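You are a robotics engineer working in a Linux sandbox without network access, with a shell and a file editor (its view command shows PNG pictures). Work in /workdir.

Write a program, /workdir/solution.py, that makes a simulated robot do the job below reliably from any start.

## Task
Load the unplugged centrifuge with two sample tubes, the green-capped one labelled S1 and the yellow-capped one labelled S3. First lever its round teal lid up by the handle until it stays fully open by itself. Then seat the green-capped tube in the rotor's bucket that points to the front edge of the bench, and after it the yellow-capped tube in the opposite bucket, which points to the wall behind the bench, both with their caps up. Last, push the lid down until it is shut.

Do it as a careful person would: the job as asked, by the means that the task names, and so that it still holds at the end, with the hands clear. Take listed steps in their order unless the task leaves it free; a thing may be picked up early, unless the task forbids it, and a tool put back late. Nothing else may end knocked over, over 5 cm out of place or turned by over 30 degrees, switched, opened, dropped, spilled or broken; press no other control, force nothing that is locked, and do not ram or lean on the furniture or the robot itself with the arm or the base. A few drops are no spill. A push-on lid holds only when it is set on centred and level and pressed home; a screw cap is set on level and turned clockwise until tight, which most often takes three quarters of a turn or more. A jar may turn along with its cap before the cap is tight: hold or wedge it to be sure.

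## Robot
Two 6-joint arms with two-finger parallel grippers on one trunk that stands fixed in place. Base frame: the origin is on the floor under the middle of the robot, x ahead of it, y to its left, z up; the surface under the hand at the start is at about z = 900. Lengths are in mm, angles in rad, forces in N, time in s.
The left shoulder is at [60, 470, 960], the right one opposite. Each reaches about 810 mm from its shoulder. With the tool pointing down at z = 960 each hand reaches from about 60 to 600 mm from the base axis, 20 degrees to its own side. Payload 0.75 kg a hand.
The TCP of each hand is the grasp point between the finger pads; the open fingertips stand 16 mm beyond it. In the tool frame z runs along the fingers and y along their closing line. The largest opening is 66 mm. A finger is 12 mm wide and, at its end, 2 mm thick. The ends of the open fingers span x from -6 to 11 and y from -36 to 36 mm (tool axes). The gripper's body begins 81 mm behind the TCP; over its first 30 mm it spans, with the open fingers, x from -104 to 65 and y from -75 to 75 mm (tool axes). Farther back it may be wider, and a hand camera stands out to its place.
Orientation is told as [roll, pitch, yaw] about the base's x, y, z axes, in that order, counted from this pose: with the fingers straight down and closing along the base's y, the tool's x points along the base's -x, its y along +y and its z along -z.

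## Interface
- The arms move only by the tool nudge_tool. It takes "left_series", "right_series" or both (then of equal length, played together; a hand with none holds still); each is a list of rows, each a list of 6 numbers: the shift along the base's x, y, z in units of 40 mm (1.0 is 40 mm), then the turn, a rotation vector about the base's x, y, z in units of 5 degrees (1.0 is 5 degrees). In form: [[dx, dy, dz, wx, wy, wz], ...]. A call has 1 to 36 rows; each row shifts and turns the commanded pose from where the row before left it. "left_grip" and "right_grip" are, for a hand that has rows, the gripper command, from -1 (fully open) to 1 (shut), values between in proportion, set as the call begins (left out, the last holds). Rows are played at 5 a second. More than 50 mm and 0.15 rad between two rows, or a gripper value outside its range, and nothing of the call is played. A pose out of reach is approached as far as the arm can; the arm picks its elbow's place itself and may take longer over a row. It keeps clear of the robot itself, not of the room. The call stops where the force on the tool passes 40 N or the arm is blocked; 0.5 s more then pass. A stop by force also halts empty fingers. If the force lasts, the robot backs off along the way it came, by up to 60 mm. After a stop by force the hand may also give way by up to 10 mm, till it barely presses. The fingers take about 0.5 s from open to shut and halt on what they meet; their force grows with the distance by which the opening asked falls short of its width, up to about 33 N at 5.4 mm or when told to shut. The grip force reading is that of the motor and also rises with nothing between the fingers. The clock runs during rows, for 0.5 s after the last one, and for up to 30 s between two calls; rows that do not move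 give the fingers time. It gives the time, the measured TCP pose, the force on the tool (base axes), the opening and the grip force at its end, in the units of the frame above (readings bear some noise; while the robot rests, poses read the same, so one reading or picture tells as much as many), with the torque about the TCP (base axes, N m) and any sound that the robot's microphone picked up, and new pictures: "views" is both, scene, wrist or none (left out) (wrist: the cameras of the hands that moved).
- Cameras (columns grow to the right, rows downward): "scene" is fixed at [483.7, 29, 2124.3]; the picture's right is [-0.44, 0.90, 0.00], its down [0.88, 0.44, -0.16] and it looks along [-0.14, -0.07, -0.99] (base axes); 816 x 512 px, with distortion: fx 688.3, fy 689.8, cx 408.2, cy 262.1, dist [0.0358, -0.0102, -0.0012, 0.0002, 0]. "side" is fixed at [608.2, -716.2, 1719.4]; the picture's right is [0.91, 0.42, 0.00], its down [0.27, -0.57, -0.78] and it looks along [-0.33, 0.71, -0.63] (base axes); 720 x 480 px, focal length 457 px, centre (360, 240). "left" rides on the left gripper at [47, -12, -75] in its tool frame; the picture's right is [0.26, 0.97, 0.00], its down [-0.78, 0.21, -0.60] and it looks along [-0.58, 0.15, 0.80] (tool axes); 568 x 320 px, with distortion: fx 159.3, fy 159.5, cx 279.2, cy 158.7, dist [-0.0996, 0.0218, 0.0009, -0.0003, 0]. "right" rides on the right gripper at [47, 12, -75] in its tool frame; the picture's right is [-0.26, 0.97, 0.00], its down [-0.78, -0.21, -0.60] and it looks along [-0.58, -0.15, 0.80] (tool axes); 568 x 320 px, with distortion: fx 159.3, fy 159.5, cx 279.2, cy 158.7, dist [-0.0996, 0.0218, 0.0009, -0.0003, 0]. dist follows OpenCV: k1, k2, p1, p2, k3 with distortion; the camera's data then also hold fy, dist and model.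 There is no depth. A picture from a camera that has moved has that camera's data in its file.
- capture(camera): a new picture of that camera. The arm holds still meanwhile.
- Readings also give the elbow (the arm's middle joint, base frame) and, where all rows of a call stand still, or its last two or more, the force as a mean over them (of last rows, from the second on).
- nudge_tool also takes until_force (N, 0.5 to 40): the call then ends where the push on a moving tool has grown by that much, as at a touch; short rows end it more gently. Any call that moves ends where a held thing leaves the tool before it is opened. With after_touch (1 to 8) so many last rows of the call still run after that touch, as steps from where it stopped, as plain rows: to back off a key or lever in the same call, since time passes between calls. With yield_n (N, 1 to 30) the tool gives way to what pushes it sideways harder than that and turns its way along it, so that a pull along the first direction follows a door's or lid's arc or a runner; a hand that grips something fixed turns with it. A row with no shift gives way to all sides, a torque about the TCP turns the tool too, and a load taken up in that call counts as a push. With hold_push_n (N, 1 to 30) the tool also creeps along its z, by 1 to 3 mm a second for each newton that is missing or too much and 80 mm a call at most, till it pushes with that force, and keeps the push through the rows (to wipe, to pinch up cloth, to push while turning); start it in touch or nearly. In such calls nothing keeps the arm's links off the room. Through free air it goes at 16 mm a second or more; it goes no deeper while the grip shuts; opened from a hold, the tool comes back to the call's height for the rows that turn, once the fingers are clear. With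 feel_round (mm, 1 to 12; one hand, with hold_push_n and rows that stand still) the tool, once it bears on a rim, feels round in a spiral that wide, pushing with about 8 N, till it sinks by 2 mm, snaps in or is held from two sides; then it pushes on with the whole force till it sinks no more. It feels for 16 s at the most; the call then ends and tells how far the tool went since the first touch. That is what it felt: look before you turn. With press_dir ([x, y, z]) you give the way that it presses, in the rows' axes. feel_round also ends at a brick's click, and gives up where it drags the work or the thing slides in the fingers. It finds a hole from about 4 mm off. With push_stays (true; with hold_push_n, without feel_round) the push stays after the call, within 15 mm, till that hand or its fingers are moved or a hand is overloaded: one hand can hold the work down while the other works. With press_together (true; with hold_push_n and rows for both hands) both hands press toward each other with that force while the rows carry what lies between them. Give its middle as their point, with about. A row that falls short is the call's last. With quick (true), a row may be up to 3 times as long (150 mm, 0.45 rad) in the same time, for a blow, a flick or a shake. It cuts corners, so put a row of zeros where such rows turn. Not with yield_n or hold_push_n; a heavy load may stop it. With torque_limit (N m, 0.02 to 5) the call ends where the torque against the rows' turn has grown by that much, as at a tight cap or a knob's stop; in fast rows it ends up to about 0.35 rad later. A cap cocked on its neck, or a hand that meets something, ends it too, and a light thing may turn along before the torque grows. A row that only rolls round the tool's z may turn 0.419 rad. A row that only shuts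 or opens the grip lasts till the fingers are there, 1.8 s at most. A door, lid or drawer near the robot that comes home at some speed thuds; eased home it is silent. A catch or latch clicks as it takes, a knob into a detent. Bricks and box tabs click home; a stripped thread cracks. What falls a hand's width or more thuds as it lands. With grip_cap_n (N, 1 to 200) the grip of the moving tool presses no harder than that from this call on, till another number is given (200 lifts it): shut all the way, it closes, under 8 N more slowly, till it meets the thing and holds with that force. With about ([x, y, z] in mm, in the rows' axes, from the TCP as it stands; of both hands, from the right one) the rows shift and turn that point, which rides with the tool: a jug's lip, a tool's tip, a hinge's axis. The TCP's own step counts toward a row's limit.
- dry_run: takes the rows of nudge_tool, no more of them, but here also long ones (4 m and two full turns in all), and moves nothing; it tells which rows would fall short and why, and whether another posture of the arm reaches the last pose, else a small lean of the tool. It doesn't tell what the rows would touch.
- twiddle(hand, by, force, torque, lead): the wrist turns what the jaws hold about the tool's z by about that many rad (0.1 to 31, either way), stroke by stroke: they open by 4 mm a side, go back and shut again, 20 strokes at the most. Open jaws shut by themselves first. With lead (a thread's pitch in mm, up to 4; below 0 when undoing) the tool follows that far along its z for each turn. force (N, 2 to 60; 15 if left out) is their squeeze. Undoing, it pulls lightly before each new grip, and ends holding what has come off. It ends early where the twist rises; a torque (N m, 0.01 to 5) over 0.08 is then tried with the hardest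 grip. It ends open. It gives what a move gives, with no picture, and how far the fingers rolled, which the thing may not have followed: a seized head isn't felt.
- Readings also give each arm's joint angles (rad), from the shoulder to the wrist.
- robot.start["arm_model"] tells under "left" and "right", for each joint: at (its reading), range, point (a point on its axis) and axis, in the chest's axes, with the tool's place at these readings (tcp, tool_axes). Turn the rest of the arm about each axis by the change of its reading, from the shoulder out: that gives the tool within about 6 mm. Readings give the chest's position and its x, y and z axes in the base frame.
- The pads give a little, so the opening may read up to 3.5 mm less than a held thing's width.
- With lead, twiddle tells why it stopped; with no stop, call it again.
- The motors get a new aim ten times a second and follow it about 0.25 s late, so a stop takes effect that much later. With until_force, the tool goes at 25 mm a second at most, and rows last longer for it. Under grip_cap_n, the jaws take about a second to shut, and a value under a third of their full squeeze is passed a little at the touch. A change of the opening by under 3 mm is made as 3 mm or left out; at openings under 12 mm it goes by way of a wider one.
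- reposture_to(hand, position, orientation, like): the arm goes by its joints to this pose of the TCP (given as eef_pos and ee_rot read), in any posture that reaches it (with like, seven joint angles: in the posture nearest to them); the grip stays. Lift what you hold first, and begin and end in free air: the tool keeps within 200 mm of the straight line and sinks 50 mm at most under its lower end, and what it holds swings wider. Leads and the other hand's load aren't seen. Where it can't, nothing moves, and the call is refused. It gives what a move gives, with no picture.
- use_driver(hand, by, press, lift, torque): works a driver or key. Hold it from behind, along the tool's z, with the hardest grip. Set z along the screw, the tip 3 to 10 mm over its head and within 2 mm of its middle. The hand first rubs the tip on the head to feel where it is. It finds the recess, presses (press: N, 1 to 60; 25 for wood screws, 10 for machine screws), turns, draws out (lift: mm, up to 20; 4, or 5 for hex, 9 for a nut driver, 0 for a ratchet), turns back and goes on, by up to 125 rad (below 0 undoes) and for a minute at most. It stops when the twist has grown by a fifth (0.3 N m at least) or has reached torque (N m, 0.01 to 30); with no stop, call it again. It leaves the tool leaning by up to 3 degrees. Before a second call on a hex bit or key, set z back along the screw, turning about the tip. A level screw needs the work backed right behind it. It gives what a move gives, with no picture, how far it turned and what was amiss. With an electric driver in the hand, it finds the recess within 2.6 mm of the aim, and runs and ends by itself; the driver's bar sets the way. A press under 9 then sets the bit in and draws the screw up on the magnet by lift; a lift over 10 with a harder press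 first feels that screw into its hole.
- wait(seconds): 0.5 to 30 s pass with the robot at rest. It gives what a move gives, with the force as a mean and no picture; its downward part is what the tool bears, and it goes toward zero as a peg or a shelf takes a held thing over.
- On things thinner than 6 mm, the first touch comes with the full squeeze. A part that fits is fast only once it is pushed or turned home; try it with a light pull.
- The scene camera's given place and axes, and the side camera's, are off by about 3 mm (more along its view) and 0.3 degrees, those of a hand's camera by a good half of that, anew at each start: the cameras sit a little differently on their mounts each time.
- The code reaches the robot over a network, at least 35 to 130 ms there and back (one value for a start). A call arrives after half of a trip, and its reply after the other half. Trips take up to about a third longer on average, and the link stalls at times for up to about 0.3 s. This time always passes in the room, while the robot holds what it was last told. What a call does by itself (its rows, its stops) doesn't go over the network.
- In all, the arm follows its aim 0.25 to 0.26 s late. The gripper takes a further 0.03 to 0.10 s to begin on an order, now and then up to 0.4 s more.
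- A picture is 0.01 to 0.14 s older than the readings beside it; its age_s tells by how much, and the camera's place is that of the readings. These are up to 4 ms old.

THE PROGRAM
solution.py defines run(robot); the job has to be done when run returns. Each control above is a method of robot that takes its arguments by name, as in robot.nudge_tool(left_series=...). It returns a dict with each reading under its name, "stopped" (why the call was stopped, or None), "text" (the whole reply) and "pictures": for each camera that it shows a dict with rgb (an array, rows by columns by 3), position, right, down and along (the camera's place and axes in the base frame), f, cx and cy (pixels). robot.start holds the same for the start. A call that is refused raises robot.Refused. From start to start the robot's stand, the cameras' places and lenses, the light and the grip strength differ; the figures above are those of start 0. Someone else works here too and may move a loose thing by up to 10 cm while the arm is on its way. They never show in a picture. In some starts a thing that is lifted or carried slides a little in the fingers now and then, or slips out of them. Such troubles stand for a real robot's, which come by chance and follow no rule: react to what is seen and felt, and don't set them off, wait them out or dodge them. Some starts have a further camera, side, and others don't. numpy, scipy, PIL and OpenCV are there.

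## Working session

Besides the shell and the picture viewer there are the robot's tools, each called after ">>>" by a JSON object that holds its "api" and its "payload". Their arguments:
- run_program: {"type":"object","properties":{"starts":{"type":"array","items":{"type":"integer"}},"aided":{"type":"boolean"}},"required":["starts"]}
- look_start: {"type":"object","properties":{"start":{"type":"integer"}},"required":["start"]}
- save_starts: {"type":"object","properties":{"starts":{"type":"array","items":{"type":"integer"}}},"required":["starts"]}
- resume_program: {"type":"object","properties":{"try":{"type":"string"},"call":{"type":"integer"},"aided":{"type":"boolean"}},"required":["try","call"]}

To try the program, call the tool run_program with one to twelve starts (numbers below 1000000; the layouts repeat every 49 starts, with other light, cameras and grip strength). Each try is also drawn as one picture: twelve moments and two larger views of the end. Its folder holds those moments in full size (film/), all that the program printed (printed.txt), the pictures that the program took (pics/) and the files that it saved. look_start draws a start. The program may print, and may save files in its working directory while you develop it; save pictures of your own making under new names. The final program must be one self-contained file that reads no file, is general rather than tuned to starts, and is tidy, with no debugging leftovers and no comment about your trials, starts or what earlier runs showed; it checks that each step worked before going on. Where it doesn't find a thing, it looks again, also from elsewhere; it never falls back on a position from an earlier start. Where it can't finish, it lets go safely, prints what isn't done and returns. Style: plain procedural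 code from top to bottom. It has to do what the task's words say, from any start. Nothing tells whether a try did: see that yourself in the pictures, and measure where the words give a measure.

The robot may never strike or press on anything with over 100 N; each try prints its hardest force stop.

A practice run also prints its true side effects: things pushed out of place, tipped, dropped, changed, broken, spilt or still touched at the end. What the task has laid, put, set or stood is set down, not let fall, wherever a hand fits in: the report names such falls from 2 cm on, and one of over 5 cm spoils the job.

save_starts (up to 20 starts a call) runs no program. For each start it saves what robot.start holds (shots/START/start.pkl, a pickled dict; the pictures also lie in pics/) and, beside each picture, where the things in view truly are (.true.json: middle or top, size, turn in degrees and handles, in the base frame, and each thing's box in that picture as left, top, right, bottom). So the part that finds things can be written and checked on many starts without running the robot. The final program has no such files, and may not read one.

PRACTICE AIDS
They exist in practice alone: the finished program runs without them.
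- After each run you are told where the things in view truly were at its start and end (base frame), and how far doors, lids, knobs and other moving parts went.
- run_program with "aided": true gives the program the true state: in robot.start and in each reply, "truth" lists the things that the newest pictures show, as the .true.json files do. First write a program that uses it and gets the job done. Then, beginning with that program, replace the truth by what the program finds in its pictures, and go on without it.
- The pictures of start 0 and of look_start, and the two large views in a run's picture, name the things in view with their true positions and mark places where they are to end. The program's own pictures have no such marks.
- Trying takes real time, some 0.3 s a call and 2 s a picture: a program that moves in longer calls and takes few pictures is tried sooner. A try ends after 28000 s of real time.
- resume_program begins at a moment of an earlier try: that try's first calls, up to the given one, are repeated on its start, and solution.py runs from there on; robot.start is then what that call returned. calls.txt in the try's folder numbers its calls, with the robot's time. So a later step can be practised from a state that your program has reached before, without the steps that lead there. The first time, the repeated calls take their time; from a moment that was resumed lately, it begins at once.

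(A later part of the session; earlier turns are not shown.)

```bash
cd /workdir && cat src/h_tubes.py
```

```text
# ---------------------------------------------------------------- the tubes
# Only the right hand reaches the stand and only the left one both buckets, so each tube is handed over.
# An arm's "hold" is the pose of its tube in the tool's frame.

BODY_HOLD = 44.0                    # how far from its cap the right hand takes a tube
TIP_CLEARANCE = 2.0
TUBE_GRIP = 25
NARROW_OPENING = 29
SEATED = BUCKET_FLOOR - BUCKET_TOP
STEEPEST_HOLD = np.radians(38)
STEP_SPREAD = np.diag(np.repeat([0.4, 0.001], 3))    # how much a hand's error may change in a small step


def holding(arm):
    return TUBE_RADIUS < arm["opening"] < 2 * CAP_RADIUS + 3


def check_hold(arm, view, outline, tube):
    """Notes how the tube lies in the fingers. Tells whether it is seen there."""
    if not holding(arm):
        return False
    hold, share = fit_gripped_tube(view, outline, tube["colour"], arm["hold"])
    DBG and gripped(arm, view, outline, tube, hold, share)
    if share > 0.35:
        arm["hold"] = hold
    return share > 0.35


def centred(hold):
    """The hold once the closing fingers have brought the tube to their middle."""
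    return pose_along(hold[:3, 3] * [1, 0, 1], hold[:3, 2] * [1, 0, 1], hold[1, 1] * Y)


def body_hold(tilt):
    """The hold on a lying tube that is taken from above, with the tool tilted toward its foot."""
    way = X * np.cos(tilt) - Z * np.sin(tilt)
    depth = FINGER_TIP - (TUBE_RADIUS - TIP_CLEARANCE - 6 * abs(np.sin(tilt))) / np.cos(tilt)
    return pose_along([PAD[0], 0, depth] + BODY_HOLD * way, way, Y)


def cap_hold(tilt):
    """The hold on a tube that hangs upright by its cap from a tool with that tilt."""
    return pose_along(PAD, -X * np.sin(tilt) - Z * np.cos(tilt), Y)


def in_reach(arm, tool):
    """Whether the arm gets to that pose, with the fingers down, before it is stretched or its wrist fully turned."""
    return stretch(arm, tool) < WRIST_REACH - 5 and unit(tool[:2, 0]) @ unit(tool[:2, 3] - arm["shoulder"][:2]) < 0.7


def has_room(tool, machine, stand):
    """Whether the hand in that pose, a little open, keeps off the centrifuge and the stand."""
    hand = apply(tool, np.vstack([chords(corners, 6) for corners in hand_solids(NARROW_OPENING)]))
    near = apply(inverse(machine["body"]), hand)
    at_drum = (np.hypot(near[:, 0], near[:, 1]) < LID_RADIUS + 5) & (near[:, 2] < RIM_HEIGHT + 5)
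    return not np.any(at_drum | in_block(near, BASE_SIZE + 6) | in_block(apply(inverse(stand), hand), STAND_SIZE - 2))


def plan_pick(arm, machine, tube):
    """Chooses the hold on the lying tube that is easiest to reach. Where room is short, the hand leans aside
    or takes the tube the wrong way round. Tells whether there is any such hold."""
    holds = [body_hold(tilt) for tilt in np.radians([12, 16, 20, 24, 28, 6, 0, -6, -12])]
    wrong_way_round = [hold @ motion(0, np.pi * X, TUBE_FOOT / 2 * Z) for hold in holds[:-2]]
    for lean in np.radians([0, 8, -8, 16, -16, 24, -24]):
        rolled = tube["lying"] @ pose(0, turn(lean * Z))
        for choices in (holds, wrong_way_round):
            for hold in sorted(choices, key=lambda choice: max(stretch(arm, rolled @ inverse(choice)), 565)):
                tool = rolled @ inverse(hold)
                if in_reach(arm, tool) and has_room(tool, machine, tube["stand"]):
                    arm["hold"], tube["lying"] = hold, rolled
                    return True
    return False


def middle_of_stand(stand):
    """The pose of a tube that lies across the stand's middle, with its cap over the edge."""
    return lying(apply(stand, [-STAND_SIZE[0] / 2 - 8, 0, STAND_SIZE[2] + TUBE_RADIUS]), bearing(-stand[:3, 0]))


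def hover_over(arm, tube):
    """Brings the hand above the place where the tube lies. Tells whether it has seen the stand as expected."""
    on_stand = over_stand(tube["stand"], apply(tube["lying"], -BODY_HOLD * Z))
    above = inverse(arm["hold"]) @ pose([-15, 0, -90])
    swing(arm, (tube["lying"] if on_stand else middle_of_stand(tube["stand"])) @ above)
    arm["doubt"] = max(arm["doubt"], 0.7)
    seen = locate_hand(arm, look(arm), stand_outline, tube["stand"], 0.45)
    if seen and not on_stand:
        swing(arm, tube["lying"] @ above)
    return seen


def pick_tube(arm, machine, tube):
    """Takes the lying tube by its body and lifts it. Tells whether the hand has it."""
    grip(arm, FULL_OPENING)
    if not plan_pick(arm, machine, tube) or not hover_over(arm, tube):
        return False
    low = tube["lying"][2, 3] < BENCH + STAND_SIZE[2]
    for distance in (35, 8, 0):
        view = look(arm)
        beside_tube = hiding(view, placed(inverse(arm["pose"]) @ tube["lying"], tube_solids()))
        locate_hand(arm, beside_tube, stand_outline, tube["stand"], 0.45)
        tube["lying"], share = fit_lying_tube(moved_view(view, arm["pose"]), tube["colour"], tube["lying"],
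                                              1.5 + 0.1 * distance, 2)
        grasp = backed(tube["lying"] @ inverse(arm["hold"]), distance)
        if share < 0.3:
            slide(arm, raised(arm["pose"], 40))
            return False
        if distance == (35 if low else 8):
            grip(arm, NARROW_OPENING if low else 36)
        if distance > 0:
            settle(arm, grasp, 8, 1.5 + 0.1 * distance)
    home_in(arm, grasp, 0.9)
    grip(arm, 0, TUBE_GRIP)
    DBG(arm, grasp, 'gripped')
    arm["hold"] = centred(inverse(arm["pose"]) @ tube["lying"])
    withdraw(arm, backed(raised(arm["pose"], 30), 100 if low else 50))
    if low:
        swing(arm, arm["tool"])
    return holding(arm)


def put_back(arm, tube):
    """Lays the tube down where it was taken from."""
    hover_over(arm, tube)
    check_hold(arm, look(arm), tube_outline, tube)
    settle(arm, raised(tube["lying"] @ inverse(arm["hold"]), 10), 8, 2)
    home_in(arm, raised(tube["lying"] @ inverse(arm["hold"]), 1.5), 1.5)
    grip(arm, 36)
    withdraw(arm, backed(arm["pose"], 70))


def upright(machine, side, height):
    """The pose of a tube with its foot so far above the mouth of the bucket on that side (-1 front, 1 back).
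    It is turned so that the wrist which holds it stays off the open lid."""
    cap = apply(machine["rotor"], [side * BUCKET_ORBIT, 0, BUCKET_TOP + height - TUBE_FOOT])
    return pose_along(cap, Z, heading(bearing(machine["body"][:3, 1]) - np.radians(20)))


def seating_hold(arm, machine, side):
    """The hold on the cap with the steepest tool that reaches the bucket at ease."""
    holds = [cap_hold(STEEPEST_HOLD + more) for more in np.radians(np.arange(0, 19, 2))]
    return min(holds, key=lambda hold: max(stretch(arm, upright(machine, side, SEATED) @ inverse(hold)), 550))


def taking_pose(arm, machine, shift=0):
    place = apply(machine["body"], [-70 - shift, -140 - shift, 230])
    return leaning(place, bearing(place - arm["shoulder"]), np.radians(68), np.radians(45))


def waiting_pose(arm, machine):
    return backed(taking_pose(arm, machine), 150)


def giving_pose(right, left, distance=0):
    """The right tool's pose with its tube so far ahead of its place in the left hand."""
    return backed(left["pose"], -distance) @ left["hold"] @ inverse(right["hold"])


def meet(right, left, machine):
    """Brings the left hand beside the centrifuge, where the right one reaches it at ease."""
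    giving = left["hold"] @ inverse(right["hold"])
    poses = [taking_pose(left, machine, shift) for shift in (0, 10, 20, 30, 40)]
    swing(left, min(poses, key=lambda tool: max(stretch(left, tool), stretch(right, tool @ giving), 565)))


def offer_tube(right, left, tube):
    """Brings the cap of the right hand's tube between the open left fingers. Tells whether it is there."""
    swing(right, giving_pose(right, left, 65))
    for distance, doubt in ((25, 10), (0, 4), (0, 2), (0, 2), (0, 2), (0, 2), (0, 2)):
        check_hold(right, look(right), tube_outline, tube)
        guess = inverse(left["pose"]) @ right["pose"] @ right["hold"]
        offered, share = fit_offered_tube(look(left), tube["colour"], guess, doubt)
        if share < 0.3 or not holding(right):
            return False
        believe(right, left["pose"] @ offered @ inverse(right["hold"]))
        goal, miss = giving_pose(right, left, distance), length(offered[:3, 3] - PAD)
        DBG(right, goal, 'miss %.1f' % miss)
        if miss < 1.7:
            left["hold"] = centred(offered)
            break
        elif miss < 6:
            creep(right, goal, right["hold"][:3, 3])
        else:
            settle(right, goal, 8, 1 + 0.1 * distance, right["hold"][:3, 3])
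    return miss < 6


def hand_over(right, left, machine, tube):
    """Passes the tube from the right hand to the left one, which takes it by the cap."""
    left["hold"] = seating_hold(left, machine, tube["side"])
    grip(left, 50)
    meet(right, left, machine)
    if offer_tube(right, left, tube):
        grip(left, 0, TUBE_GRIP)
    DBG(left, None, 'gripped')
    if holding(left):
        grip(right, 40)
        withdraw(right, right["pose"] @ pose([-45, 0, -45]))
    else:
        grip(left, 50)
        withdraw(right, giving_pose(right, left, 65))


def hand_back(right, left, machine, tube):
    """Takes the tube from the left hand into the right one again."""
    right["hold"] = pose(-3 * Z) @ body_hold(np.radians(12))
    grip(right, FULL_OPENING)
    meet(right, left, machine)
    check_hold(left, look(left), hanging_tube_outline, tube)
    swing(right, giving_pose(right, left) @ pose([-45, 0, -45]))
    for distance, doubt in ((35, 6), (12, 2)):
        settle(right, giving_pose(right, left) @ pose([-distance / 3, 0, -distance]), 8, 3)
        left_fingers = placed(inverse(right["pose"]) @ left["pose"], finger_solids(left["opening"]))
        guess = inverse(right["pose"]) @ left["pose"] @ left["hold"]
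        offered, share = fit_offered_tube(hiding(look(right), left_fingers), tube["colour"], guess, doubt)
        if share > 0.35:
            believe(right, left["pose"] @ left["hold"] @ inverse(offered))
    grip(right, 40)
    settle(right, giving_pose(right, left), 8, 1.5)
    grip(right, 0, TUBE_GRIP)
    DBG(right, None, 'taken back')
    grip(left if holding(right) else right, 50)
    withdraw(right, giving_pose(right, left, 65))


def look_into_chamber(arm, machine, spread):
    """Corrects the hand's pose and the rotor's angle by the hand's picture of the chamber. Gives that picture."""
    view = look(arm)
    beside_tube = hiding(view, placed(arm["hold"], tube_solids()), 2)

    def state(values):
        return displaced(arm["pose"], spread @ values[:6]), machine["rotor"] @ pose(0, turn(values[6] * Z))

    def outlines(values):
        tool, rotor = state(values)
        return [chamber_outline(seen_from(rotor, moved_view(beside_tube, tool)))]

    fit = fit_outlines(outlines, [1] * 6 + [0.03], 3)
    if fit["share"] < 0.35:
        return None
    tool, machine["rotor"] = state(fit["values"])
    believe(arm, tool)
    return view


def foot_offset(arm, machine, tube):
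    """Where the held tube's foot is from the middle of its bucket's mouth."""
    return apply(arm["pose"] @ arm["hold"], TUBE_FOOT * Z) - apply(upright(machine, tube["side"], 0), TUBE_FOOT * Z)


def steer_foot(arm, machine, tube, offset):
    goal = pose(offset) @ upright(machine, tube["side"], 0) @ inverse(arm["hold"])
    creep(arm, goal, apply(arm["hold"], TUBE_FOOT * Z), 3)


def hangs_well(arm, machine, tube, view, looks=2):
    """Whether the fingers hold the cap so that they can take the tube all the way down. In doubt it looks again."""
    if view is not None and check_hold(arm, view, hanging_tube_outline, tube):
        slip = inverse(seating_hold(arm, machine, tube["side"])) @ arm["hold"]
        if arm["opening"] > 2 * TUBE_RADIUS and length(slip[:3, 3]) < 6 and length(slip[:2, 2]) < 0.11:
            return True
    if looks == 1 or not holding(arm):
        return False
    creep(arm, raised(arm["pose"], 8), PAD)
    return hangs_well(arm, machine, tube, look_into_chamber(arm, machine, hand_spread(arm)), looks - 1)


def line_up(arm, machine, tube, aim):
    """Steers the tube's foot to just above that spot of the bucket's mouth. Tells whether it is there."""
    for _ in range(10):
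        offset = foot_offset(arm, machine, tube)
        steer_foot(arm, machine, tube, aim + 5 * Z if offset[2] > aim[2] + 1.5 else offset + 7 * Z)
        view = look_into_chamber(arm, machine, STEP_SPREAD)
        if foot_offset(arm, machine, tube)[2] > aim[2] + 1.5:
            if not hangs_well(arm, machine, tube, view):
                break
            miss = foot_offset(arm, machine, tube) - aim
            DBG(arm, None, 'line %s' % miss)
            if length(miss[:2]) < 1.4 and miss[2] < 10:
                return True
    return False


def push_in(arm, machine, tube, aim):
    """Lowers the tube for as long as it goes down. Gives the height of its foot above the bucket's mouth."""
    height = aim[2] + 4
    while height > SEATED + 5:
        steer_foot(arm, machine, tube, [aim[0], aim[1], max(height - 12, SEATED + 2)])
        look_into_chamber(arm, machine, STEP_SPREAD)
        before, height = height, foot_offset(arm, machine, tube)[2]
        DBG(arm, None, 'push %s' % foot_offset(arm, machine, tube))
        if height > min(before - 3, aim[2] - 2):
            break
    return height


def inside_bucket(arm, machine, tube):
    """Whether the lowered tube is seen to pass through the bucket's mouth."""
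    mouth = inverse(arm["pose"]) @ upright(machine, tube["side"], TUBE_FOOT)
    view = hiding(look(arm), placed(mouth, [drum(BUCKET_RADII[1], SEATED, 0)]))
    seen = check_hold(arm, view, hanging_tube_outline, tube)
    return seen and length((inverse(arm["hold"]) @ mouth)[:2, 3]) < BUCKET_RADII[1]


def lower_tube(arm, machine, tube):
    """Takes the tube from above the bucket down into it. Where it meets the rim, it is lifted and tried again."""
    learnt = np.zeros(3)
    for ahead, aside in ((0, 0), (0, 0), (0, 0), (1.3, 0), (-1.3, 0), (0, 1.3), (0, -1.3), (2.6, 0), (-2.6, 0)):
        aim = learnt + upright(machine, tube["side"], 0)[:3, :2] @ [ahead, aside]
        if not line_up(arm, machine, tube, aim):
            return False
        joints, sag, hold = arm["joints"], arm["sag"], arm["hold"]
        height = push_in(arm, machine, tube, aim)
        if height < SEATED / 2 and inside_bucket(arm, machine, tube):
            return True
        if abs(height) < 4:
            # The height of the touch shows how far off the tube's foot is along the camera's line of sight.
            sight = arm["pose"][:3, :3] @ (apply(hold, TUBE_FOOT * Z) - arm["mount"][:3, 3])
            learnt += 0.4 * (height - learnt[2]) * sight / sight[2]
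        arm["sag"], arm["hold"] = sag, hold
        drive(arm, np.linspace(arm["joints"], joints, 5)[1:])
    return False


def tube_seated(view, machine, tube):
    return shows_standing_tube(view, tube["colour"], upright(machine, tube["side"], SEATED))


def seat_tube(arm, machine, tube):
    """Stands the tube in its bucket, or keeps it if that can't be done. Tells whether it is seen to stand there."""
    overview = upright(machine, -1, 80) @ inverse(cap_hold(STEEPEST_HOLD + 0.2))
    withdraw(arm, raised(arm["pose"], 25))
    slide(arm, overview)
    if not hangs_well(arm, machine, tube, look_into_chamber(arm, machine, hand_spread(arm))):
        return False
    above = upright(machine, tube["side"], 30) @ inverse(arm["hold"])
    slide(arm, above)
    settle(arm, raised(above, -15), 8, 3, apply(arm["hold"], TUBE_FOOT * Z))
    if hangs_well(arm, machine, tube, look_into_chamber(arm, machine, 4 * STEP_SPREAD)):
        if lower_tube(arm, machine, tube):
            grip(arm, 32)
    creep(arm, raised(arm["pose"], 20), PAD, 4)
    withdraw(arm, above)
    seated = not holding(arm) and tube_seated(moved_view(look(arm), arm["pose"]), machine, tube)
    withdraw(arm, overview)
    return seated


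def load_tube(right, left, machine, tube):
    """Takes the tube from where it lies to its bucket, anew from wherever it is if a step fails."""
    for _ in range(8):
        if not holding(right) and not holding(left):
            swing(right, right["tool"])
            if not survey_tube(right, tube):
                return False
            if not pick_tube(right, machine, tube):
                continue
        if holding(left):
            hand_back(right, left, machine, tube)
        if holding(right) and right["hold"][0, 2] < 0:
            tube["lying"] = middle_of_stand(tube["stand"])
        elif holding(right):
            hand_over(right, left, machine, tube)
        if holding(right):
            put_back(right, tube)
        swing(right, right["tool"])
        seated = holding(left) and seat_tube(left, machine, tube)
        swing(left, waiting_pose(left, machine))
        if not survey_centrifuge(left, machine):
            return seated
        if seated or not holding(left) and tube_seated(scene_view(left["robot"]), machine, tube):
            return True
    return False


def set_down(right, left, machine, tube):
    """Lays a tube that is still in a hand back where it was found."""
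    if holding(left):
        hand_back(right, left, machine, tube)
    if holding(right):
        put_back(right, tube)
        swing(right, right["tool"])
```

```bash
cd /workdir && cat src/a_geometry.py src/f_search.py src/g_lid.py src/i_run.py
```

```text
import cv2
import numpy as np
from scipy.spatial.transform import Rotation

X, Y, Z = np.eye(3)


# ---------------------------------------------------------------- geometry

def unit(v):
    v = np.asarray(v, float)
    return v / np.maximum(np.linalg.norm(v, axis=-1, keepdims=True), 1e-9)


def length(v):
    return float(np.linalg.norm(v))


def turn(vector):
    return cv2.Rodrigues(np.array(vector, float))[0]


def turn_vector(matrix):
    return Rotation.from_matrix(matrix).as_rotvec()


def pose(place, axes=np.eye(3)):
    result = np.eye(4)
    result[:3, :3], result[:3, 3] = axes, place
    return result


def pose_along(place, z, y):
    """The pose with that z axis and its y axis as near to y as can be."""
    z = unit(z)
    y = unit(y - z * (y @ z))
    return pose(place, np.column_stack([np.cross(y, z), y, z]))


def apply(frame, points):
    return np.asarray(points, float) @ frame[:3, :3].T + frame[:3, 3]


def inverse(frame):
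    return pose(-frame[:3, :3].T @ frame[:3, 3], frame[:3, :3].T)


def motion(shift, rotation, pivot):
    """The rigid motion that turns about pivot and then shifts."""
    axes = turn(rotation)
    return pose(pivot - axes @ pivot + shift, axes)


def chords(corners, count):
    """So many points on the line between any two of the corners."""
    return np.linspace(corners[:, None], corners[None, :], count).reshape(-1, 3)


def heading(angle):
    return np.array([np.cos(angle), np.sin(angle), 0.0])


def bearing(v):
    return float(np.arctan2(v[1], v[0]))


def wrapped(angle, period=2 * np.pi):
    return (angle + period / 2) % period - period / 2



# ---------------------------------------------------------------- looking for things

def bench_views(arm, roam):
    """Pictures of the bench, one after the other: from the fixed cameras, then from the hand."""
    robot = arm["robot"]
    yield scene_view(robot)
    if "side" in robot.start["pictures"]:
        yield make_view(robot.capture(camera="side")["pictures"]["side"])
    for angle in np.radians([20, 45] if roam else []):
        way = -np.sign(arm["shoulder"][1]) * angle
        swing(arm, leaning(arm["shoulder"] + 350 * heading(way) + 240 * Z, way, np.radians(35)))
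        grip(arm, FULL_OPENING)
        yield moved_view(look(arm), arm["pose"])
    yield scene_view(robot)


def survey_centrifuge(arm, machine):
    """Finds the centrifuge, where it was or elsewhere, and notes its state in machine."""
    for view in bench_views(arm, not machine):
        if machine and (refind_centrifuge(view, machine, [machine["lid"], likely_lid_angle(view, machine["body"])])
                        or machine["lid"] > 0.1 and refind_centrifuge(view, machine, [machine["lid"]], 50)):
            return True
        body = find_centrifuge(view)
        if body is not None:
            machine.update(body=body, rotor=body, lid=0.0)
            return True
    return False


def survey_tube(arm, tube):
    """Finds the stand and the lying tube, and notes their poses in tube."""
    for view in bench_views(arm, True):
        stand = find_stand(view)
        if stand is not None:
            tube["stand"] = stand
        tube["lying"] = find_lying_tube(view, tube["colour"], tube["stand"]) if "stand" in tube else None
        if tube["lying"] is not None:
            return True
    return False

# ---------------------------------------------------------------- the lid

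LID_FULLY_OPEN = np.radians(100)
LID_LOAD = 10.0    # what it takes to start the lid up by its handle, in N
HANDLE_HOLD = HANDLE - 15 * X
HANDLE_DEPTH = 6.0    # how far beyond the TCP the fingers hold the bar
HANDLE_SLOPES = ([0, 5, 25, 45, 100], [44, 44, 24, 8, -7])    # the tool's slope at some angles of the lid, in degrees
PUSH_SPOT = np.array([-10.0, -50.0, 173.0])


def handle_grasp(arm, centrifuge, angle):
    """The tool's pose on the handle of the lid opened by angle. It turns less than the lid, round the bar."""
    along = unit(HANDLE - apply(inverse(centrifuge), arm["shoulder"]))[0]
    slope = np.radians(np.interp(np.degrees(angle), *HANDLE_SLOPES))
    z = along * X - np.sqrt(1 - along ** 2) * (np.cos(slope) * Y + np.sin(slope) * Z)
    return backed(centrifuge @ pose_along(apply(lid_turn(angle), HANDLE_HOLD), z, np.cross(X, z)), HANDLE_DEPTH)


def lid_push(arm, centrifuge, angle):
    """The tool's pose with its fingertips on the outside of the lid opened by angle."""
    spot = apply(centrifuge @ lid_turn(angle), PUSH_SPOT)
    part = np.clip(angle / LID_FULLY_OPEN, 0, 1)
    toward = (1 - 0.55 * part) * unit(apply(centrifuge, PUSH_SPOT) - arm["shoulder"]) - 0.55 * part * centrifuge[:3, 1]
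    return backed(leaning(spot, bearing(toward), np.radians(50 + 40 * part)), 17)


def lid_angle(centrifuge, point, on_lid):
    """The lid's angle when the spot on_lid of it is at that point."""
    now, shut = apply(inverse(centrifuge), point) - HINGE, on_lid - HINGE
    return np.arctan2(now[2], -now[1]) - np.arctan2(shut[2], -shut[1])


def has_handle(arm):
    return HANDLE_RADIUS < arm["opening"] < 3 * HANDLE_RADIUS


def grasp_handle(arm, machine):
    grasp, lid = handle_grasp(arm, machine["body"], machine["lid"]), machine["body"] @ lid_turn(machine["lid"])
    grip(arm, FULL_OPENING)
    for height in (25, 60):
        swing(arm, raised(backed(grasp, 100), height))
        if locate_hand(arm, look(arm), lid_outline, lid):
            break
    else:
        return False
    settle(arm, raised(backed(grasp, 45), 10), 20, 4)
    if not locate_hand(arm, look(arm), lid_outline, lid):
        return False
    grip(arm, 28)
    settle(arm, raised(grasp, 2), 10, 2.5)
    grip(arm, 0, 25)
    return has_handle(arm)


def lead_handle(arm, centrifuge, start, step, afresh):
    """Leads the handle along its arc from that angle on, with the force that bears the lid."""
    goals, forces = [], []
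    stray = afresh * difference(handle_grasp(arm, centrifuge, start), arm["pose"])
    for part in np.linspace(0, 1, int(step / 0.02) + 2)[1:]:
        angle = start + part * step
        way = (centrifuge @ lid_turn(angle))[:3, :3] @ unit(np.cross(HANDLE - HINGE, X))
        goals.append(displaced(handle_grasp(arm, centrifuge, angle), (1 - part) * stray))
        forces.append(LID_LOAD * max(np.cos(angle), 0) * way)
    return follow(arm, goals, forces)


def lever_lid(arm, machine):
    """Raises the lid, in short steps at both ends of its way, until it is fully open or the handle is lost."""
    arm["sag"], aim, afresh = JOINT_SAG.copy(), machine["lid"], True
    for _ in range(24):
        lack = LID_FULLY_OPEN - machine["lid"]
        if lack < np.radians(0.7) or not has_handle(arm) or aim > min(machine["lid"] + 0.2, np.radians(105)):
            break
        step = min(lack - 0.08, np.clip(aim, 0.05, 0.6)) if lack > 0.14 else min(lack, 0.05)
        afresh = bool(lead_handle(arm, machine["body"], aim, step, afresh))
        machine["lid"] = lid_angle(machine["body"], apply(arm["pose"], HANDLE_DEPTH * Z), HANDLE)
        aim = machine["lid"] if afresh else aim + step
        if machine["lid"] > np.radians(85):
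            refind_centrifuge(scene_view(arm["robot"]), machine, [machine["lid"]])
        DBG(arm, None, 'aim %.1f lid %.1f' % (np.degrees(aim), np.degrees(machine["lid"])))


def pass_over_lid(arm, goal):
    for tool in (arm["pose"], goal):
        way = bearing(apply(tool, -HAND_LENGTH * Z) - arm["shoulder"])
        swing(arm, leaning(arm["shoulder"] + 380 * heading(way) + 440 * Z, way, np.radians(65)))
    swing(arm, goal)


def open_lid(arm, machine):
    if not survey_centrifuge(arm, machine):
        return False
    for _ in range(4):
        if grasp_handle(arm, machine):
            lever_lid(arm, machine)
        slide(arm, arm["pose"])
        grip(arm, 32)
        withdraw(arm, backed(arm["pose"], 70))
        if machine["lid"] < np.radians(80):
            slide(arm, raised(backed(arm["pose"], 100), 40))
        if not survey_centrifuge(arm, machine):
            return False
        if machine["lid"] > LID_FULLY_OPEN - np.radians(2):
            pass_over_lid(arm, waiting_pose(arm, machine))
            return True
    return False


def push_lid(arm, machine):
    """Pushes the lid down with the fingertips. Tells whether its catch clicked or it came to rest on the rim."""
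    body, aim, clicks = machine["body"], machine["lid"] + 0.1, arm["clicks"]
    settle(arm, lid_push(arm, body, aim), 15, 4)
    arm["sag"] = JOINT_SAG.copy()
    for _ in range(14):
        step, before = np.clip(aim - 0.17, 0.05, 0.7), machine["lid"]
        angles = np.linspace(aim, aim - step, int(step / 0.025) + 3)[1:]
        stopped = follow(arm, [lid_push(arm, body, angle) for angle in angles])
        machine["lid"] = lid_angle(body, apply(arm["pose"], FINGER_TIP * Z), PUSH_SPOT)
        aim = machine["lid"] if stopped else angles[-1]
        DBG(arm, None, 'aim %.1f lid %.1f' % (np.degrees(aim), np.degrees(machine["lid"])))
        if before - machine["lid"] < step / 3 and machine["lid"] - aim > (0.05 if arm["clicks"] > clicks else 0.16):
            return machine["lid"] < (0.1 if arm["clicks"] > clicks else 0.04)
    return False


def shut_lid(arm, machine):
    grip(arm, 0)
    for _ in range(3):
        pass_over_lid(arm, backed(lid_push(arm, machine["body"], machine["lid"]), 90))
        locate_hand(arm, look(arm), lid_outline, machine["body"] @ lid_turn(machine["lid"]))
        came_home = push_lid(arm, machine)
        withdraw(arm, raised(backed(arm["pose"], 70), 50))
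        swing(arm, raised(arm["tool"], 50))
        survey_centrifuge(arm, machine)
        DBG(arm, None, 'seen lid %.1f' % np.degrees(machine["lid"]))
        if came_home and machine["lid"] < 0.15:
            return True
    return False

# ---------------------------------------------------------------- the job

def attempt(robot, step, *arguments):
    """Takes a step and tells whether it worked."""
    try:
        return step(*arguments)
    except (RuntimeError, robot.Refused) as trouble:
        print("Stopped:", trouble)
        return False


def do_job(robot, undone):
    """Takes the steps in their order and strikes each from the list once it has been checked."""
    left, right, machine = make_arm(robot, "left"), make_arm(robot, "right"), {}
    left["other"], right["other"] = right, left
    if not attempt(robot, open_lid, left, machine):
        return
    undone.pop(0)
    for tube in ({"colour": "green", "side": -1}, {"colour": "yellow", "side": 1}):
        DBG and checkpoint(tube["colour"], L=left, R=right, M=machine)
        if not attempt(robot, load_tube, right, left, machine, tube):
            attempt(robot, set_down, right, left, machine, tube)
            return
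        undone.pop(0)
    DBG and checkpoint('shut', L=left, R=right, M=machine)
    if attempt(robot, shut_lid, left, machine):
        undone.pop(0)


def run(robot):
    undone = ["open the lid", "seat the green-capped tube", "seat the yellow-capped tube", "shut the lid"]
    do_job(robot, undone)
    print("Not done: " + ", ".join(undone) if undone else "Done: both tubes are seated and the lid is shut.")
```

```bash
cd /workdir && cat src/d_shapes.py src/e_find.py
```

```text
# ---------------------------------------------------------------- the shapes of the things, each in its own frame

BENCH = 900.0
FULL_OPENING, FINGER_TIP = 66.0, 17.0
PAD = np.array([3.0, 0.0, 10.0])    # the middle of the finger pads in the tool's frame

# A finger, in the tool's frame and with y counted from its pad: its corners in the hand camera's picture.
FINGER_CORNERS = np.array([[19.8, 20.2, -34], [9.2, 0.2, 17], [-1.5, 0.5, 17], [-23.1, 5.1, -54]])
FINGER_HULL = np.array([[x, y, z] for xs, ys, z in (((-3, 9), (0, 2), 17), ((-17, 20), (5, 20), -34),
                                                    ((-23, 26), (5, 27), -54), ((-22, 22), (5, 45), -81))
                        for x in xs for y in ys])

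# The stand: origin on the bench under its middle, y along its long side.
STAND_SIZE = np.array([78.0, 170.0, 30.0])
STAND_HOLES = [np.array([x, y, STAND_SIZE[2]]) for x in (-19, 19) for y in (-60, -20, 20, 60)]
HOLE_RADIUS, STAND_BEVEL = 9.0, 0.4

# A tube: origin in the middle of its cap, z from the foot to the cap.
CAP_RADIUS, CAP_HALF_HEIGHT, CAP_TOP_RADIUS = 9.5, 5.0, 9.2
CAP_PROFILE = [(CAP_RADIUS, -CAP_HALF_HEIGHT), (CAP_RADIUS, 3.8)]
TUBE_RADIUS, TUBE_FOOT, FOOT_RADII = 8.0, -61.5, (6.2, 7.2)
LIQUID_RADIUS, LIQUID_END = 7.0, -53.0

# The centrifuge: origin on the bench under the rotor's axis, y toward the hinge. The lid's parts as when it is shut.
BASE_SIZE = np.array([240.0, 272.0, 60.0])
LID_RADIUS, LID_HEIGHT = 118.0, 163.2
LID_PROFILE = [(LID_RADIUS, 157.0), (LID_RADIUS, LID_HEIGHT), (100.0, 168.0), (40.0, 174.0)]
WINDOW_RADIUS, WINDOW_HEIGHT = 15.0, 175.0
HINGE = np.array([0.0, 134.0, 157.0])
HANDLE = np.array([0.0, -88.3, 201.0])
HANDLE_RADIUS, HANDLE_HALF_LENGTH = 4.7, 44.5
RIM_HEIGHT, RIM_RADIUS, GASKET_RADII = 152.8, 99.7, (105.2, 111.9)
BUCKET_ORBIT, BUCKET_RADII, BUCKET_TOP, BUCKET_FLOOR = 55.0, (9.0, 12.0), 111.5, 80.0


def box(low, high):
    return np.array([[x, y, z] for x in (low[0], high[0]) for y in (low[1], high[1]) for z in (low[2], high[2])], float)


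def drum(radius, low, high):
    return np.array([radius * heading(a) + z * Z for a in np.arange(12) * np.pi / 6 for z in (low, high)])


def in_block(points, size):
    """Which points are inside a block of that size that stands on the origin."""
    return np.all(np.abs(points) < size * [0.5, 0.5, 1], axis=-1)


def placed(frame, solids):
    return [apply(frame, corners) for corners in solids]


def finger_solids(opening):
    return [(FINGER_HULL + opening / 2 * Y) * [1, side, 1] for side in (1, -1)]


def hand_solids(opening):
    return finger_solids(opening) + [box([-104, -22, -125], [65, 22, -81]), box([-22, -75, -110], [22, 75, -81])]


def tube_solids():
    return [drum(CAP_RADIUS, -CAP_HALF_HEIGHT, CAP_HALF_HEIGHT), drum(TUBE_RADIUS, TUBE_FOOT, 0)]


def lid_solids():
    return [drum(LID_RADIUS + 3, HINGE[2], LID_HEIGHT)]


def lid_turn(angle):
    return motion(0, -angle * X, HINGE)


def finger_outline(view):
    edges = []
    for start, end, outward, count in zip(FINGER_CORNERS, FINGER_CORNERS[1:], (X + Y, Z - Y, -X - Y), (12, 6, 14)):
        places = np.linspace(start, end, count + 2)[1:-1] + FULL_OPENING / 2 * Y
        for mirror in (np.ones(3), X - Y + Z):
            edges.append(edge_points(places * mirror, unit(end - start) * mirror, outward * mirror, LIGHTER))
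    return view, np.vstack(edges)


def stand_outline(view):
    edges = [circle_edges(hole, HOLE_RADIUS, 12, LIGHTER) for hole in STAND_HOLES]
    for outward in (X, Y, -X, -Y):
        along = np.cross(Z, outward)
        side = STAND_SIZE * (outward / 2 + np.outer(np.linspace(-0.45, 0.45, 12), along))
        if (eye(view) - side[0]) @ outward > 0:
            edges.append(edge_points(side, along, outward - Z, -REDDER, 0.3))
        else:
            edges.append(edge_points(side + STAND_SIZE * Z - STAND_BEVEL * (outward + Z), along, outward + Z, -REDDER))
    return view, np.vstack(edges)


def cap_edges(viewer, colour, count):
    top_seen = unit(viewer)[2] > 0.2
    rims = lathe_edges(CAP_PROFILE, viewer, count, LESS[colour])
    rims[:, 12] *= (rims[:, 2] < 0) | (not top_seen)
    return np.vstack([rims, circle_edges(CAP_HALF_HEIGHT * Z, CAP_TOP_RADIUS, 24, ANY, top_seen),
                      rod_edges(-4 * Z, 4 * Z, CAP_RADIUS, viewer, 5, LESS[colour])])


def lower_end_edges(radius, height, viewer, step):
    return lathe_edges([(radius, height), (TUBE_RADIUS, 0)], viewer, 24, step)[:24]


def tube_outline(view, colour):
    viewer = eye(view)
    return view, np.vstack([cap_edges(viewer, colour, 24), lower_end_edges(FOOT_RADII[1], TUBE_FOOT, viewer, ANY),
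                            rod_edges(-8 * Z, (TUBE_FOOT + 4) * Z, TUBE_RADIUS, viewer, 16, ANY)])


def hanging_tube_outline(view, colour):
    """A tube as the hand sees it that holds its cap: the end of its liquid shows more than its foot."""
    viewer = eye(view)
    liquid = lower_end_edges(LIQUID_RADIUS, LIQUID_END, viewer, -LIGHTER)
    liquid[:, 12] *= 1.5 * (liquid[:, 6:9] @ unit(viewer * [1, 1, 0]) > 0.5)
    return view, np.vstack([cap_edges(viewer, colour, 36), lower_end_edges(FOOT_RADII[0], TUBE_FOOT, viewer, LIGHTER),
                            liquid, rod_edges(-8 * Z, (TUBE_FOOT + 4) * Z, TUBE_RADIUS, viewer, 16, ANY, 0.7)])


def standing_tube_outline(view, colour):
    """The part of a tube that stands out of a bucket."""
    viewer = eye(view)
    return view, np.vstack([cap_edges(viewer, colour, 24), rod_edges(-8 * Z, -28 * Z, TUBE_RADIUS, viewer, 6, ANY)])


def handle_outline(view):
    viewer, ends = eye(view), [HANDLE + side * HANDLE_HALF_LENGTH * X for side in (-1, 1)]
    edges = np.vstack([rod_edges(end - 8 * Z, end - 26 * Z, HANDLE_RADIUS, viewer, 6, LIGHTER) for end in ends]
                      + [rod_edges(ends[0] + 8 * X, ends[1] - 8 * X, HANDLE_RADIUS, viewer, 14, ANY)])
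    edges[:, 12] *= viewer[2] > LID_HEIGHT
    return view, edges


def lid_outline(view):
    window = circle_edges(WINDOW_HEIGHT * Z, WINDOW_RADIUS, 16, REDDER, eye(view)[2] > WINDOW_HEIGHT)
    return view, np.vstack([handle_outline(view)[1], lathe_edges(LID_PROFILE, eye(view), 90, REDDER), window])


def seen_over_rim(viewer, points):
    crossing = points + (viewer - points) * ((RIM_HEIGHT - points[:, 2:]) / (viewer[2] - points[:, 2:]))
    return (np.hypot(crossing[:, 0], crossing[:, 1]) < RIM_RADIUS - 2) | (points[:, 2] > RIM_HEIGHT)


def chamber_outline(view):
    """The gasket and the four buckets, in the rotor's frame."""
    viewer, edges = eye(view), []
    for quarter in range(4):
        top = BUCKET_ORBIT * heading(quarter * np.pi / 2) + BUCKET_TOP * Z
        far_rim = circle_edges(top, BUCKET_RADII[1], 24, LIGHTER)
        far_rim[:, 12] = np.sum((viewer - far_rim[:, :3]) * far_rim[:, 6:9], axis=1) < 0.15 * length(viewer - top)
        edges += [far_rim, circle_edges(top, BUCKET_RADII[0], 20, LIGHTER),
                  rod_edges(top - 2 * Z, top - 25 * Z, BUCKET_RADII[1], viewer, 6, LIGHTER)]
    buckets = np.vstack(edges)
    buckets[:, 12] *= seen_over_rim(viewer, buckets[:, :3])
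    return view, np.vstack([buckets, circle_edges(RIM_HEIGHT * Z, GASKET_RADII[0], 72, -LIGHTER),
                            circle_edges(RIM_HEIGHT * Z, GASKET_RADII[1], 72, LIGHTER)])

# ---------------------------------------------------------------- finding things in a picture

HUES = {"teal": (165, 205), "orange": (18, 56), "green": (100, 165), "yellow": (43, 75)}


def coloured(view, colour):
    """The mask of the pixels of that colour, once the picture's colour cast is taken out."""
    rgb = cv2.GaussianBlur(view["rgb"], (0, 0), 0.8)
    plain = np.vstack([rgb[(rgb.max(axis=2) < 245) & (rgb.min(axis=2) > 0.6 * rgb.max(axis=2) + 5)], np.ones(3)])
    cast = np.median(plain / plain.mean(axis=1, keepdims=True), axis=0).astype(np.float32)
    hue, saturation, value = cv2.split(cv2.cvtColor(rgb / cast, cv2.COLOR_RGB2HSV))
    low, high = HUES[colour]
    return (hue > low) & (hue < high) & (saturation > 0.28) & (value > 25) & (view["hidden"] == 0)


def patches(view, colour, height):
    """The patches of a colour, largest first, each as points at that height."""
    mask = cv2.morphologyEx(coloured(view, colour).astype(np.uint8), cv2.MORPH_OPEN, np.ones((3, 3)))
    mask = cv2.morphologyEx(mask, cv2.MORPH_CLOSE, np.ones((7, 7)))
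    contours = sorted(cv2.findContours(mask, cv2.RETR_EXTERNAL, cv2.CHAIN_APPROX_NONE)[0], key=cv2.contourArea)
    return [at_height(view, contour, height)[:, :2].astype(np.float32) for contour in contours[:-5:-1]]


def on_bench(place, angle):
    return pose([place[0], place[1], BENCH], turn(angle * Z))


def fit_on_bench(view, outline, guess, spread):
    """The pose of a thing that stands on the bench near guess, and the share of its outline that is seen."""
    def moved(values):
        return guess @ pose([values[0], values[1], 0], turn(values[2] * Z))

    fit = fit_outlines(lambda values: [outline(seen_from(moved(values), view))], spread)
    return moved(fit["values"]), fit["share"]


def find_centrifuge(view):
    """The pose of the centrifuge with its lid shut, or None."""
    for points in patches(view, "teal", BENCH + LID_HEIGHT):
        middle, radius = cv2.minEnclosingCircle(points)
        if 0.8 < radius / LID_RADIUS < 1.4:
            found, _ = fit_on_bench(view, lid_outline, on_bench(middle, 0), [12, 12, 1e-3])
            turned = [found @ pose(0, turn(angle * Z)) for angle in np.radians(np.arange(-180, 180, 4))]
            found = max(turned, key=lambda guess: match(*handle_outline(seen_from(guess, view))))
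            found, share = fit_on_bench(view, lid_outline, found, [3, 3, 0.08])
            if share > 0.3:
                return found
    return None


def likely_lid_angle(view, body):
    angles = np.radians(np.arange(0, 101, 2))
    return max(angles, key=lambda angle: match(*lid_outline(seen_from(body @ lid_turn(angle), view))))


def fit_centrifuge(view, guess, shift):
    """The state, near guess, of the centrifuge's body, lid and rotor, and the share of their outlines that is seen."""
    beside_lid = hiding(view, placed(guess["body"] @ lid_turn(guess["lid"]), lid_solids()))

    def state(values):
        slid = [values[0], values[1], 0, 0, 0]
        return {"body": displaced(guess["body"], np.r_[slid, values[2]]), "lid": guess["lid"] + values[3],
                "rotor": displaced(guess["rotor"], np.r_[slid, values[4]])}

    def outlines(values):
        now = state(values)
        return [lid_outline(seen_from(now["body"] @ lid_turn(now["lid"]), view)),
                chamber_outline(seen_from(now["rotor"], beside_lid))]

    fit = fit_outlines(outlines, [shift, shift, 0.05, 0.08, 0.2], 3 + shift // 6)
    return state(fit["values"]), fit["share"]


def refind_centrifuge(view, machine, lid_angles, shift=6):
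    """Updates the state of the centrifuge, whose lid is near one of those angles. Tells whether it was seen."""
    fits = [fit_centrifuge(view, dict(machine, lid=angle), shift) for angle in lid_angles]
    state, share = max(fits, key=lambda entry: entry[1])
    if share > 0.42:
        machine.update(state)
    return share > 0.42


def find_stand(view):
    for points in patches(view, "orange", BENCH + STAND_SIZE[2]):
        middle, (width, depth), degrees = cv2.minAreaRect(points)
        if 0.7 < max(width, depth) / STAND_SIZE[1] < 1.4:
            angle = wrapped(np.radians(degrees + 90 * (width > depth)), np.pi)
            found, share = fit_on_bench(view, stand_outline, on_bench(middle, angle), [6, 6, 0.06])
            if share > 0.4:
                return found
    return None


def cap_spots(view, colour, distance):
    """The pixels that look most like the middle of a cap of that colour so far away, best first."""
    size = CAP_RADIUS * view["focal"][0] / distance
    greenness = view["rgb"] @ unit([-0.55, 1, -0.45]) / (view["rgb"].mean(axis=2) + 30)
    strength = (greenness * coloured(view, colour)).astype(np.float32)
    spots = cv2.GaussianBlur(strength, (0, 0), 0.5 * size) - 1.2 * cv2.GaussianBlur(strength, (0, 0), 1.2 * size)
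    rows, columns = np.nonzero((spots == cv2.dilate(spots, np.ones((9, 9)))) & (spots > 0.015))
    return np.column_stack([columns, rows])[np.argsort(-spots[rows, columns])]


def lying(place, angle):
    """The pose of a lying tube whose cap is at that place and points that way."""
    return pose_along(place, heading(angle), heading(angle - np.pi / 2))


def over_stand(stand, point):
    return bool(in_block(apply(inverse(stand), point) * [1, 1, 0], STAND_SIZE))


def fit_lying_tube(view, colour, guess, shift, searches):
    def moved(values):
        return motion([values[0], values[1], 0], values[2] * Z, guess[:3, 3]) @ guess

    fit = fit_outlines(lambda values: [tube_outline(seen_from(moved(values), view), colour)],
                       [shift, shift, 0.08], searches)
    return moved(fit["values"]), fit["share"]


def find_lying_tube(view, colour, stand, within=350):
    """The pose of the tube of that colour on the stand or on the bench round it, or None."""
    guesses = []
    for pixel in cap_spots(view, colour, length(eye(view) - stand[:3, 3]))[:8]:
        for support in (0, STAND_SIZE[2]):
            cap = at_height(view, pixel, BENCH + support + TUBE_RADIUS)[0]
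            tubes = [lying(cap, angle) for angle in np.radians(np.arange(0, 360, 4))]
            tubes = [tube for tube in tubes if over_stand(stand, apply(tube, TUBE_FOOT / 2 * Z)) == (support > 0)]
            if length(cap - stand[:3, 3]) < within:
                guesses += [(match(*tube_outline(seen_from(tube, view), colour)), tube) for tube in tubes]
    fits = [fit_lying_tube(view, colour, guess, 2, 0) for _, guess in sorted(guesses, key=lambda entry: -entry[0])[:8]]
    return max(fits + [(None, 0.35)], key=lambda entry: entry[1])[0]


def fit_offered_tube(view, colour, guess, shift):
    """The pose, near guess, of a tube that the other hand holds, and the share of its outline that is seen."""
    def moved(values):
        return guess @ pose(values[:3], turn([values[3], values[4], 0]))

    fit = fit_outlines(lambda values: [tube_outline(seen_from(moved(values), view), colour)],
                       [shift, shift, shift, 0.06, 0.06], 4)
    return moved(fit["values"]), fit["share"]


def fit_gripped_tube(view, outline, colour, guess):
    """The same for a tube in the camera's own hand, which may have slid along and turned between the pads."""
    pivot, spread = apply(inverse(guess), PAD), np.array([3, 1.5, 4, 0.04, 0.25])

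    def moved(values):
        return guess @ motion(values[:3], [values[3], values[4], 0], pivot)

    def best_from(starts):
        return max((refine_outlines(lambda values: [outline(seen_from(moved(values), view), colour)], spread, start)
                    for start in starts), key=lambda fit: fit["score"])

    fit = best_from(np.array([0, 0, slid, 0, turned]) for slid in (-4, 0, 4) for turned in np.linspace(-0.45, 0.45, 13))
    for _ in range(2):
        fit = best_from(fit["values"] + [0, 0, slid, 0, turned]
                        for slid, turned in ((0, 0), (-3, 0), (3, 0), (0, -0.12), (0, -0.06), (0, 0.06), (0, 0.12)))
    return moved(fit["values"]), fit["share"]


def shows_standing_tube(view, colour, place):
    """Whether the picture has both the outline and the colour of a tube's cap close to that pose."""
    fit = fit_outlines(lambda shift: [standing_tube_outline(seen_from(pose(shift) @ place, view), colour)], [3] * 3)
    cap = project(view, apply(place, drum(0.8 * CAP_RADIUS, -CAP_HALF_HEIGHT, 0)) + fit["values"])[0]
    tinted = sample(coloured(view, colour).astype(np.uint8), cap[None], cv2.INTER_NEAREST).mean()
    DBG and print('    seated %.2f %.2f' % (fit["share"], tinted), fit["values"])
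    return fit["share"] > 0.35 and tinted > 0.15 and length(fit["values"]) < 8
```

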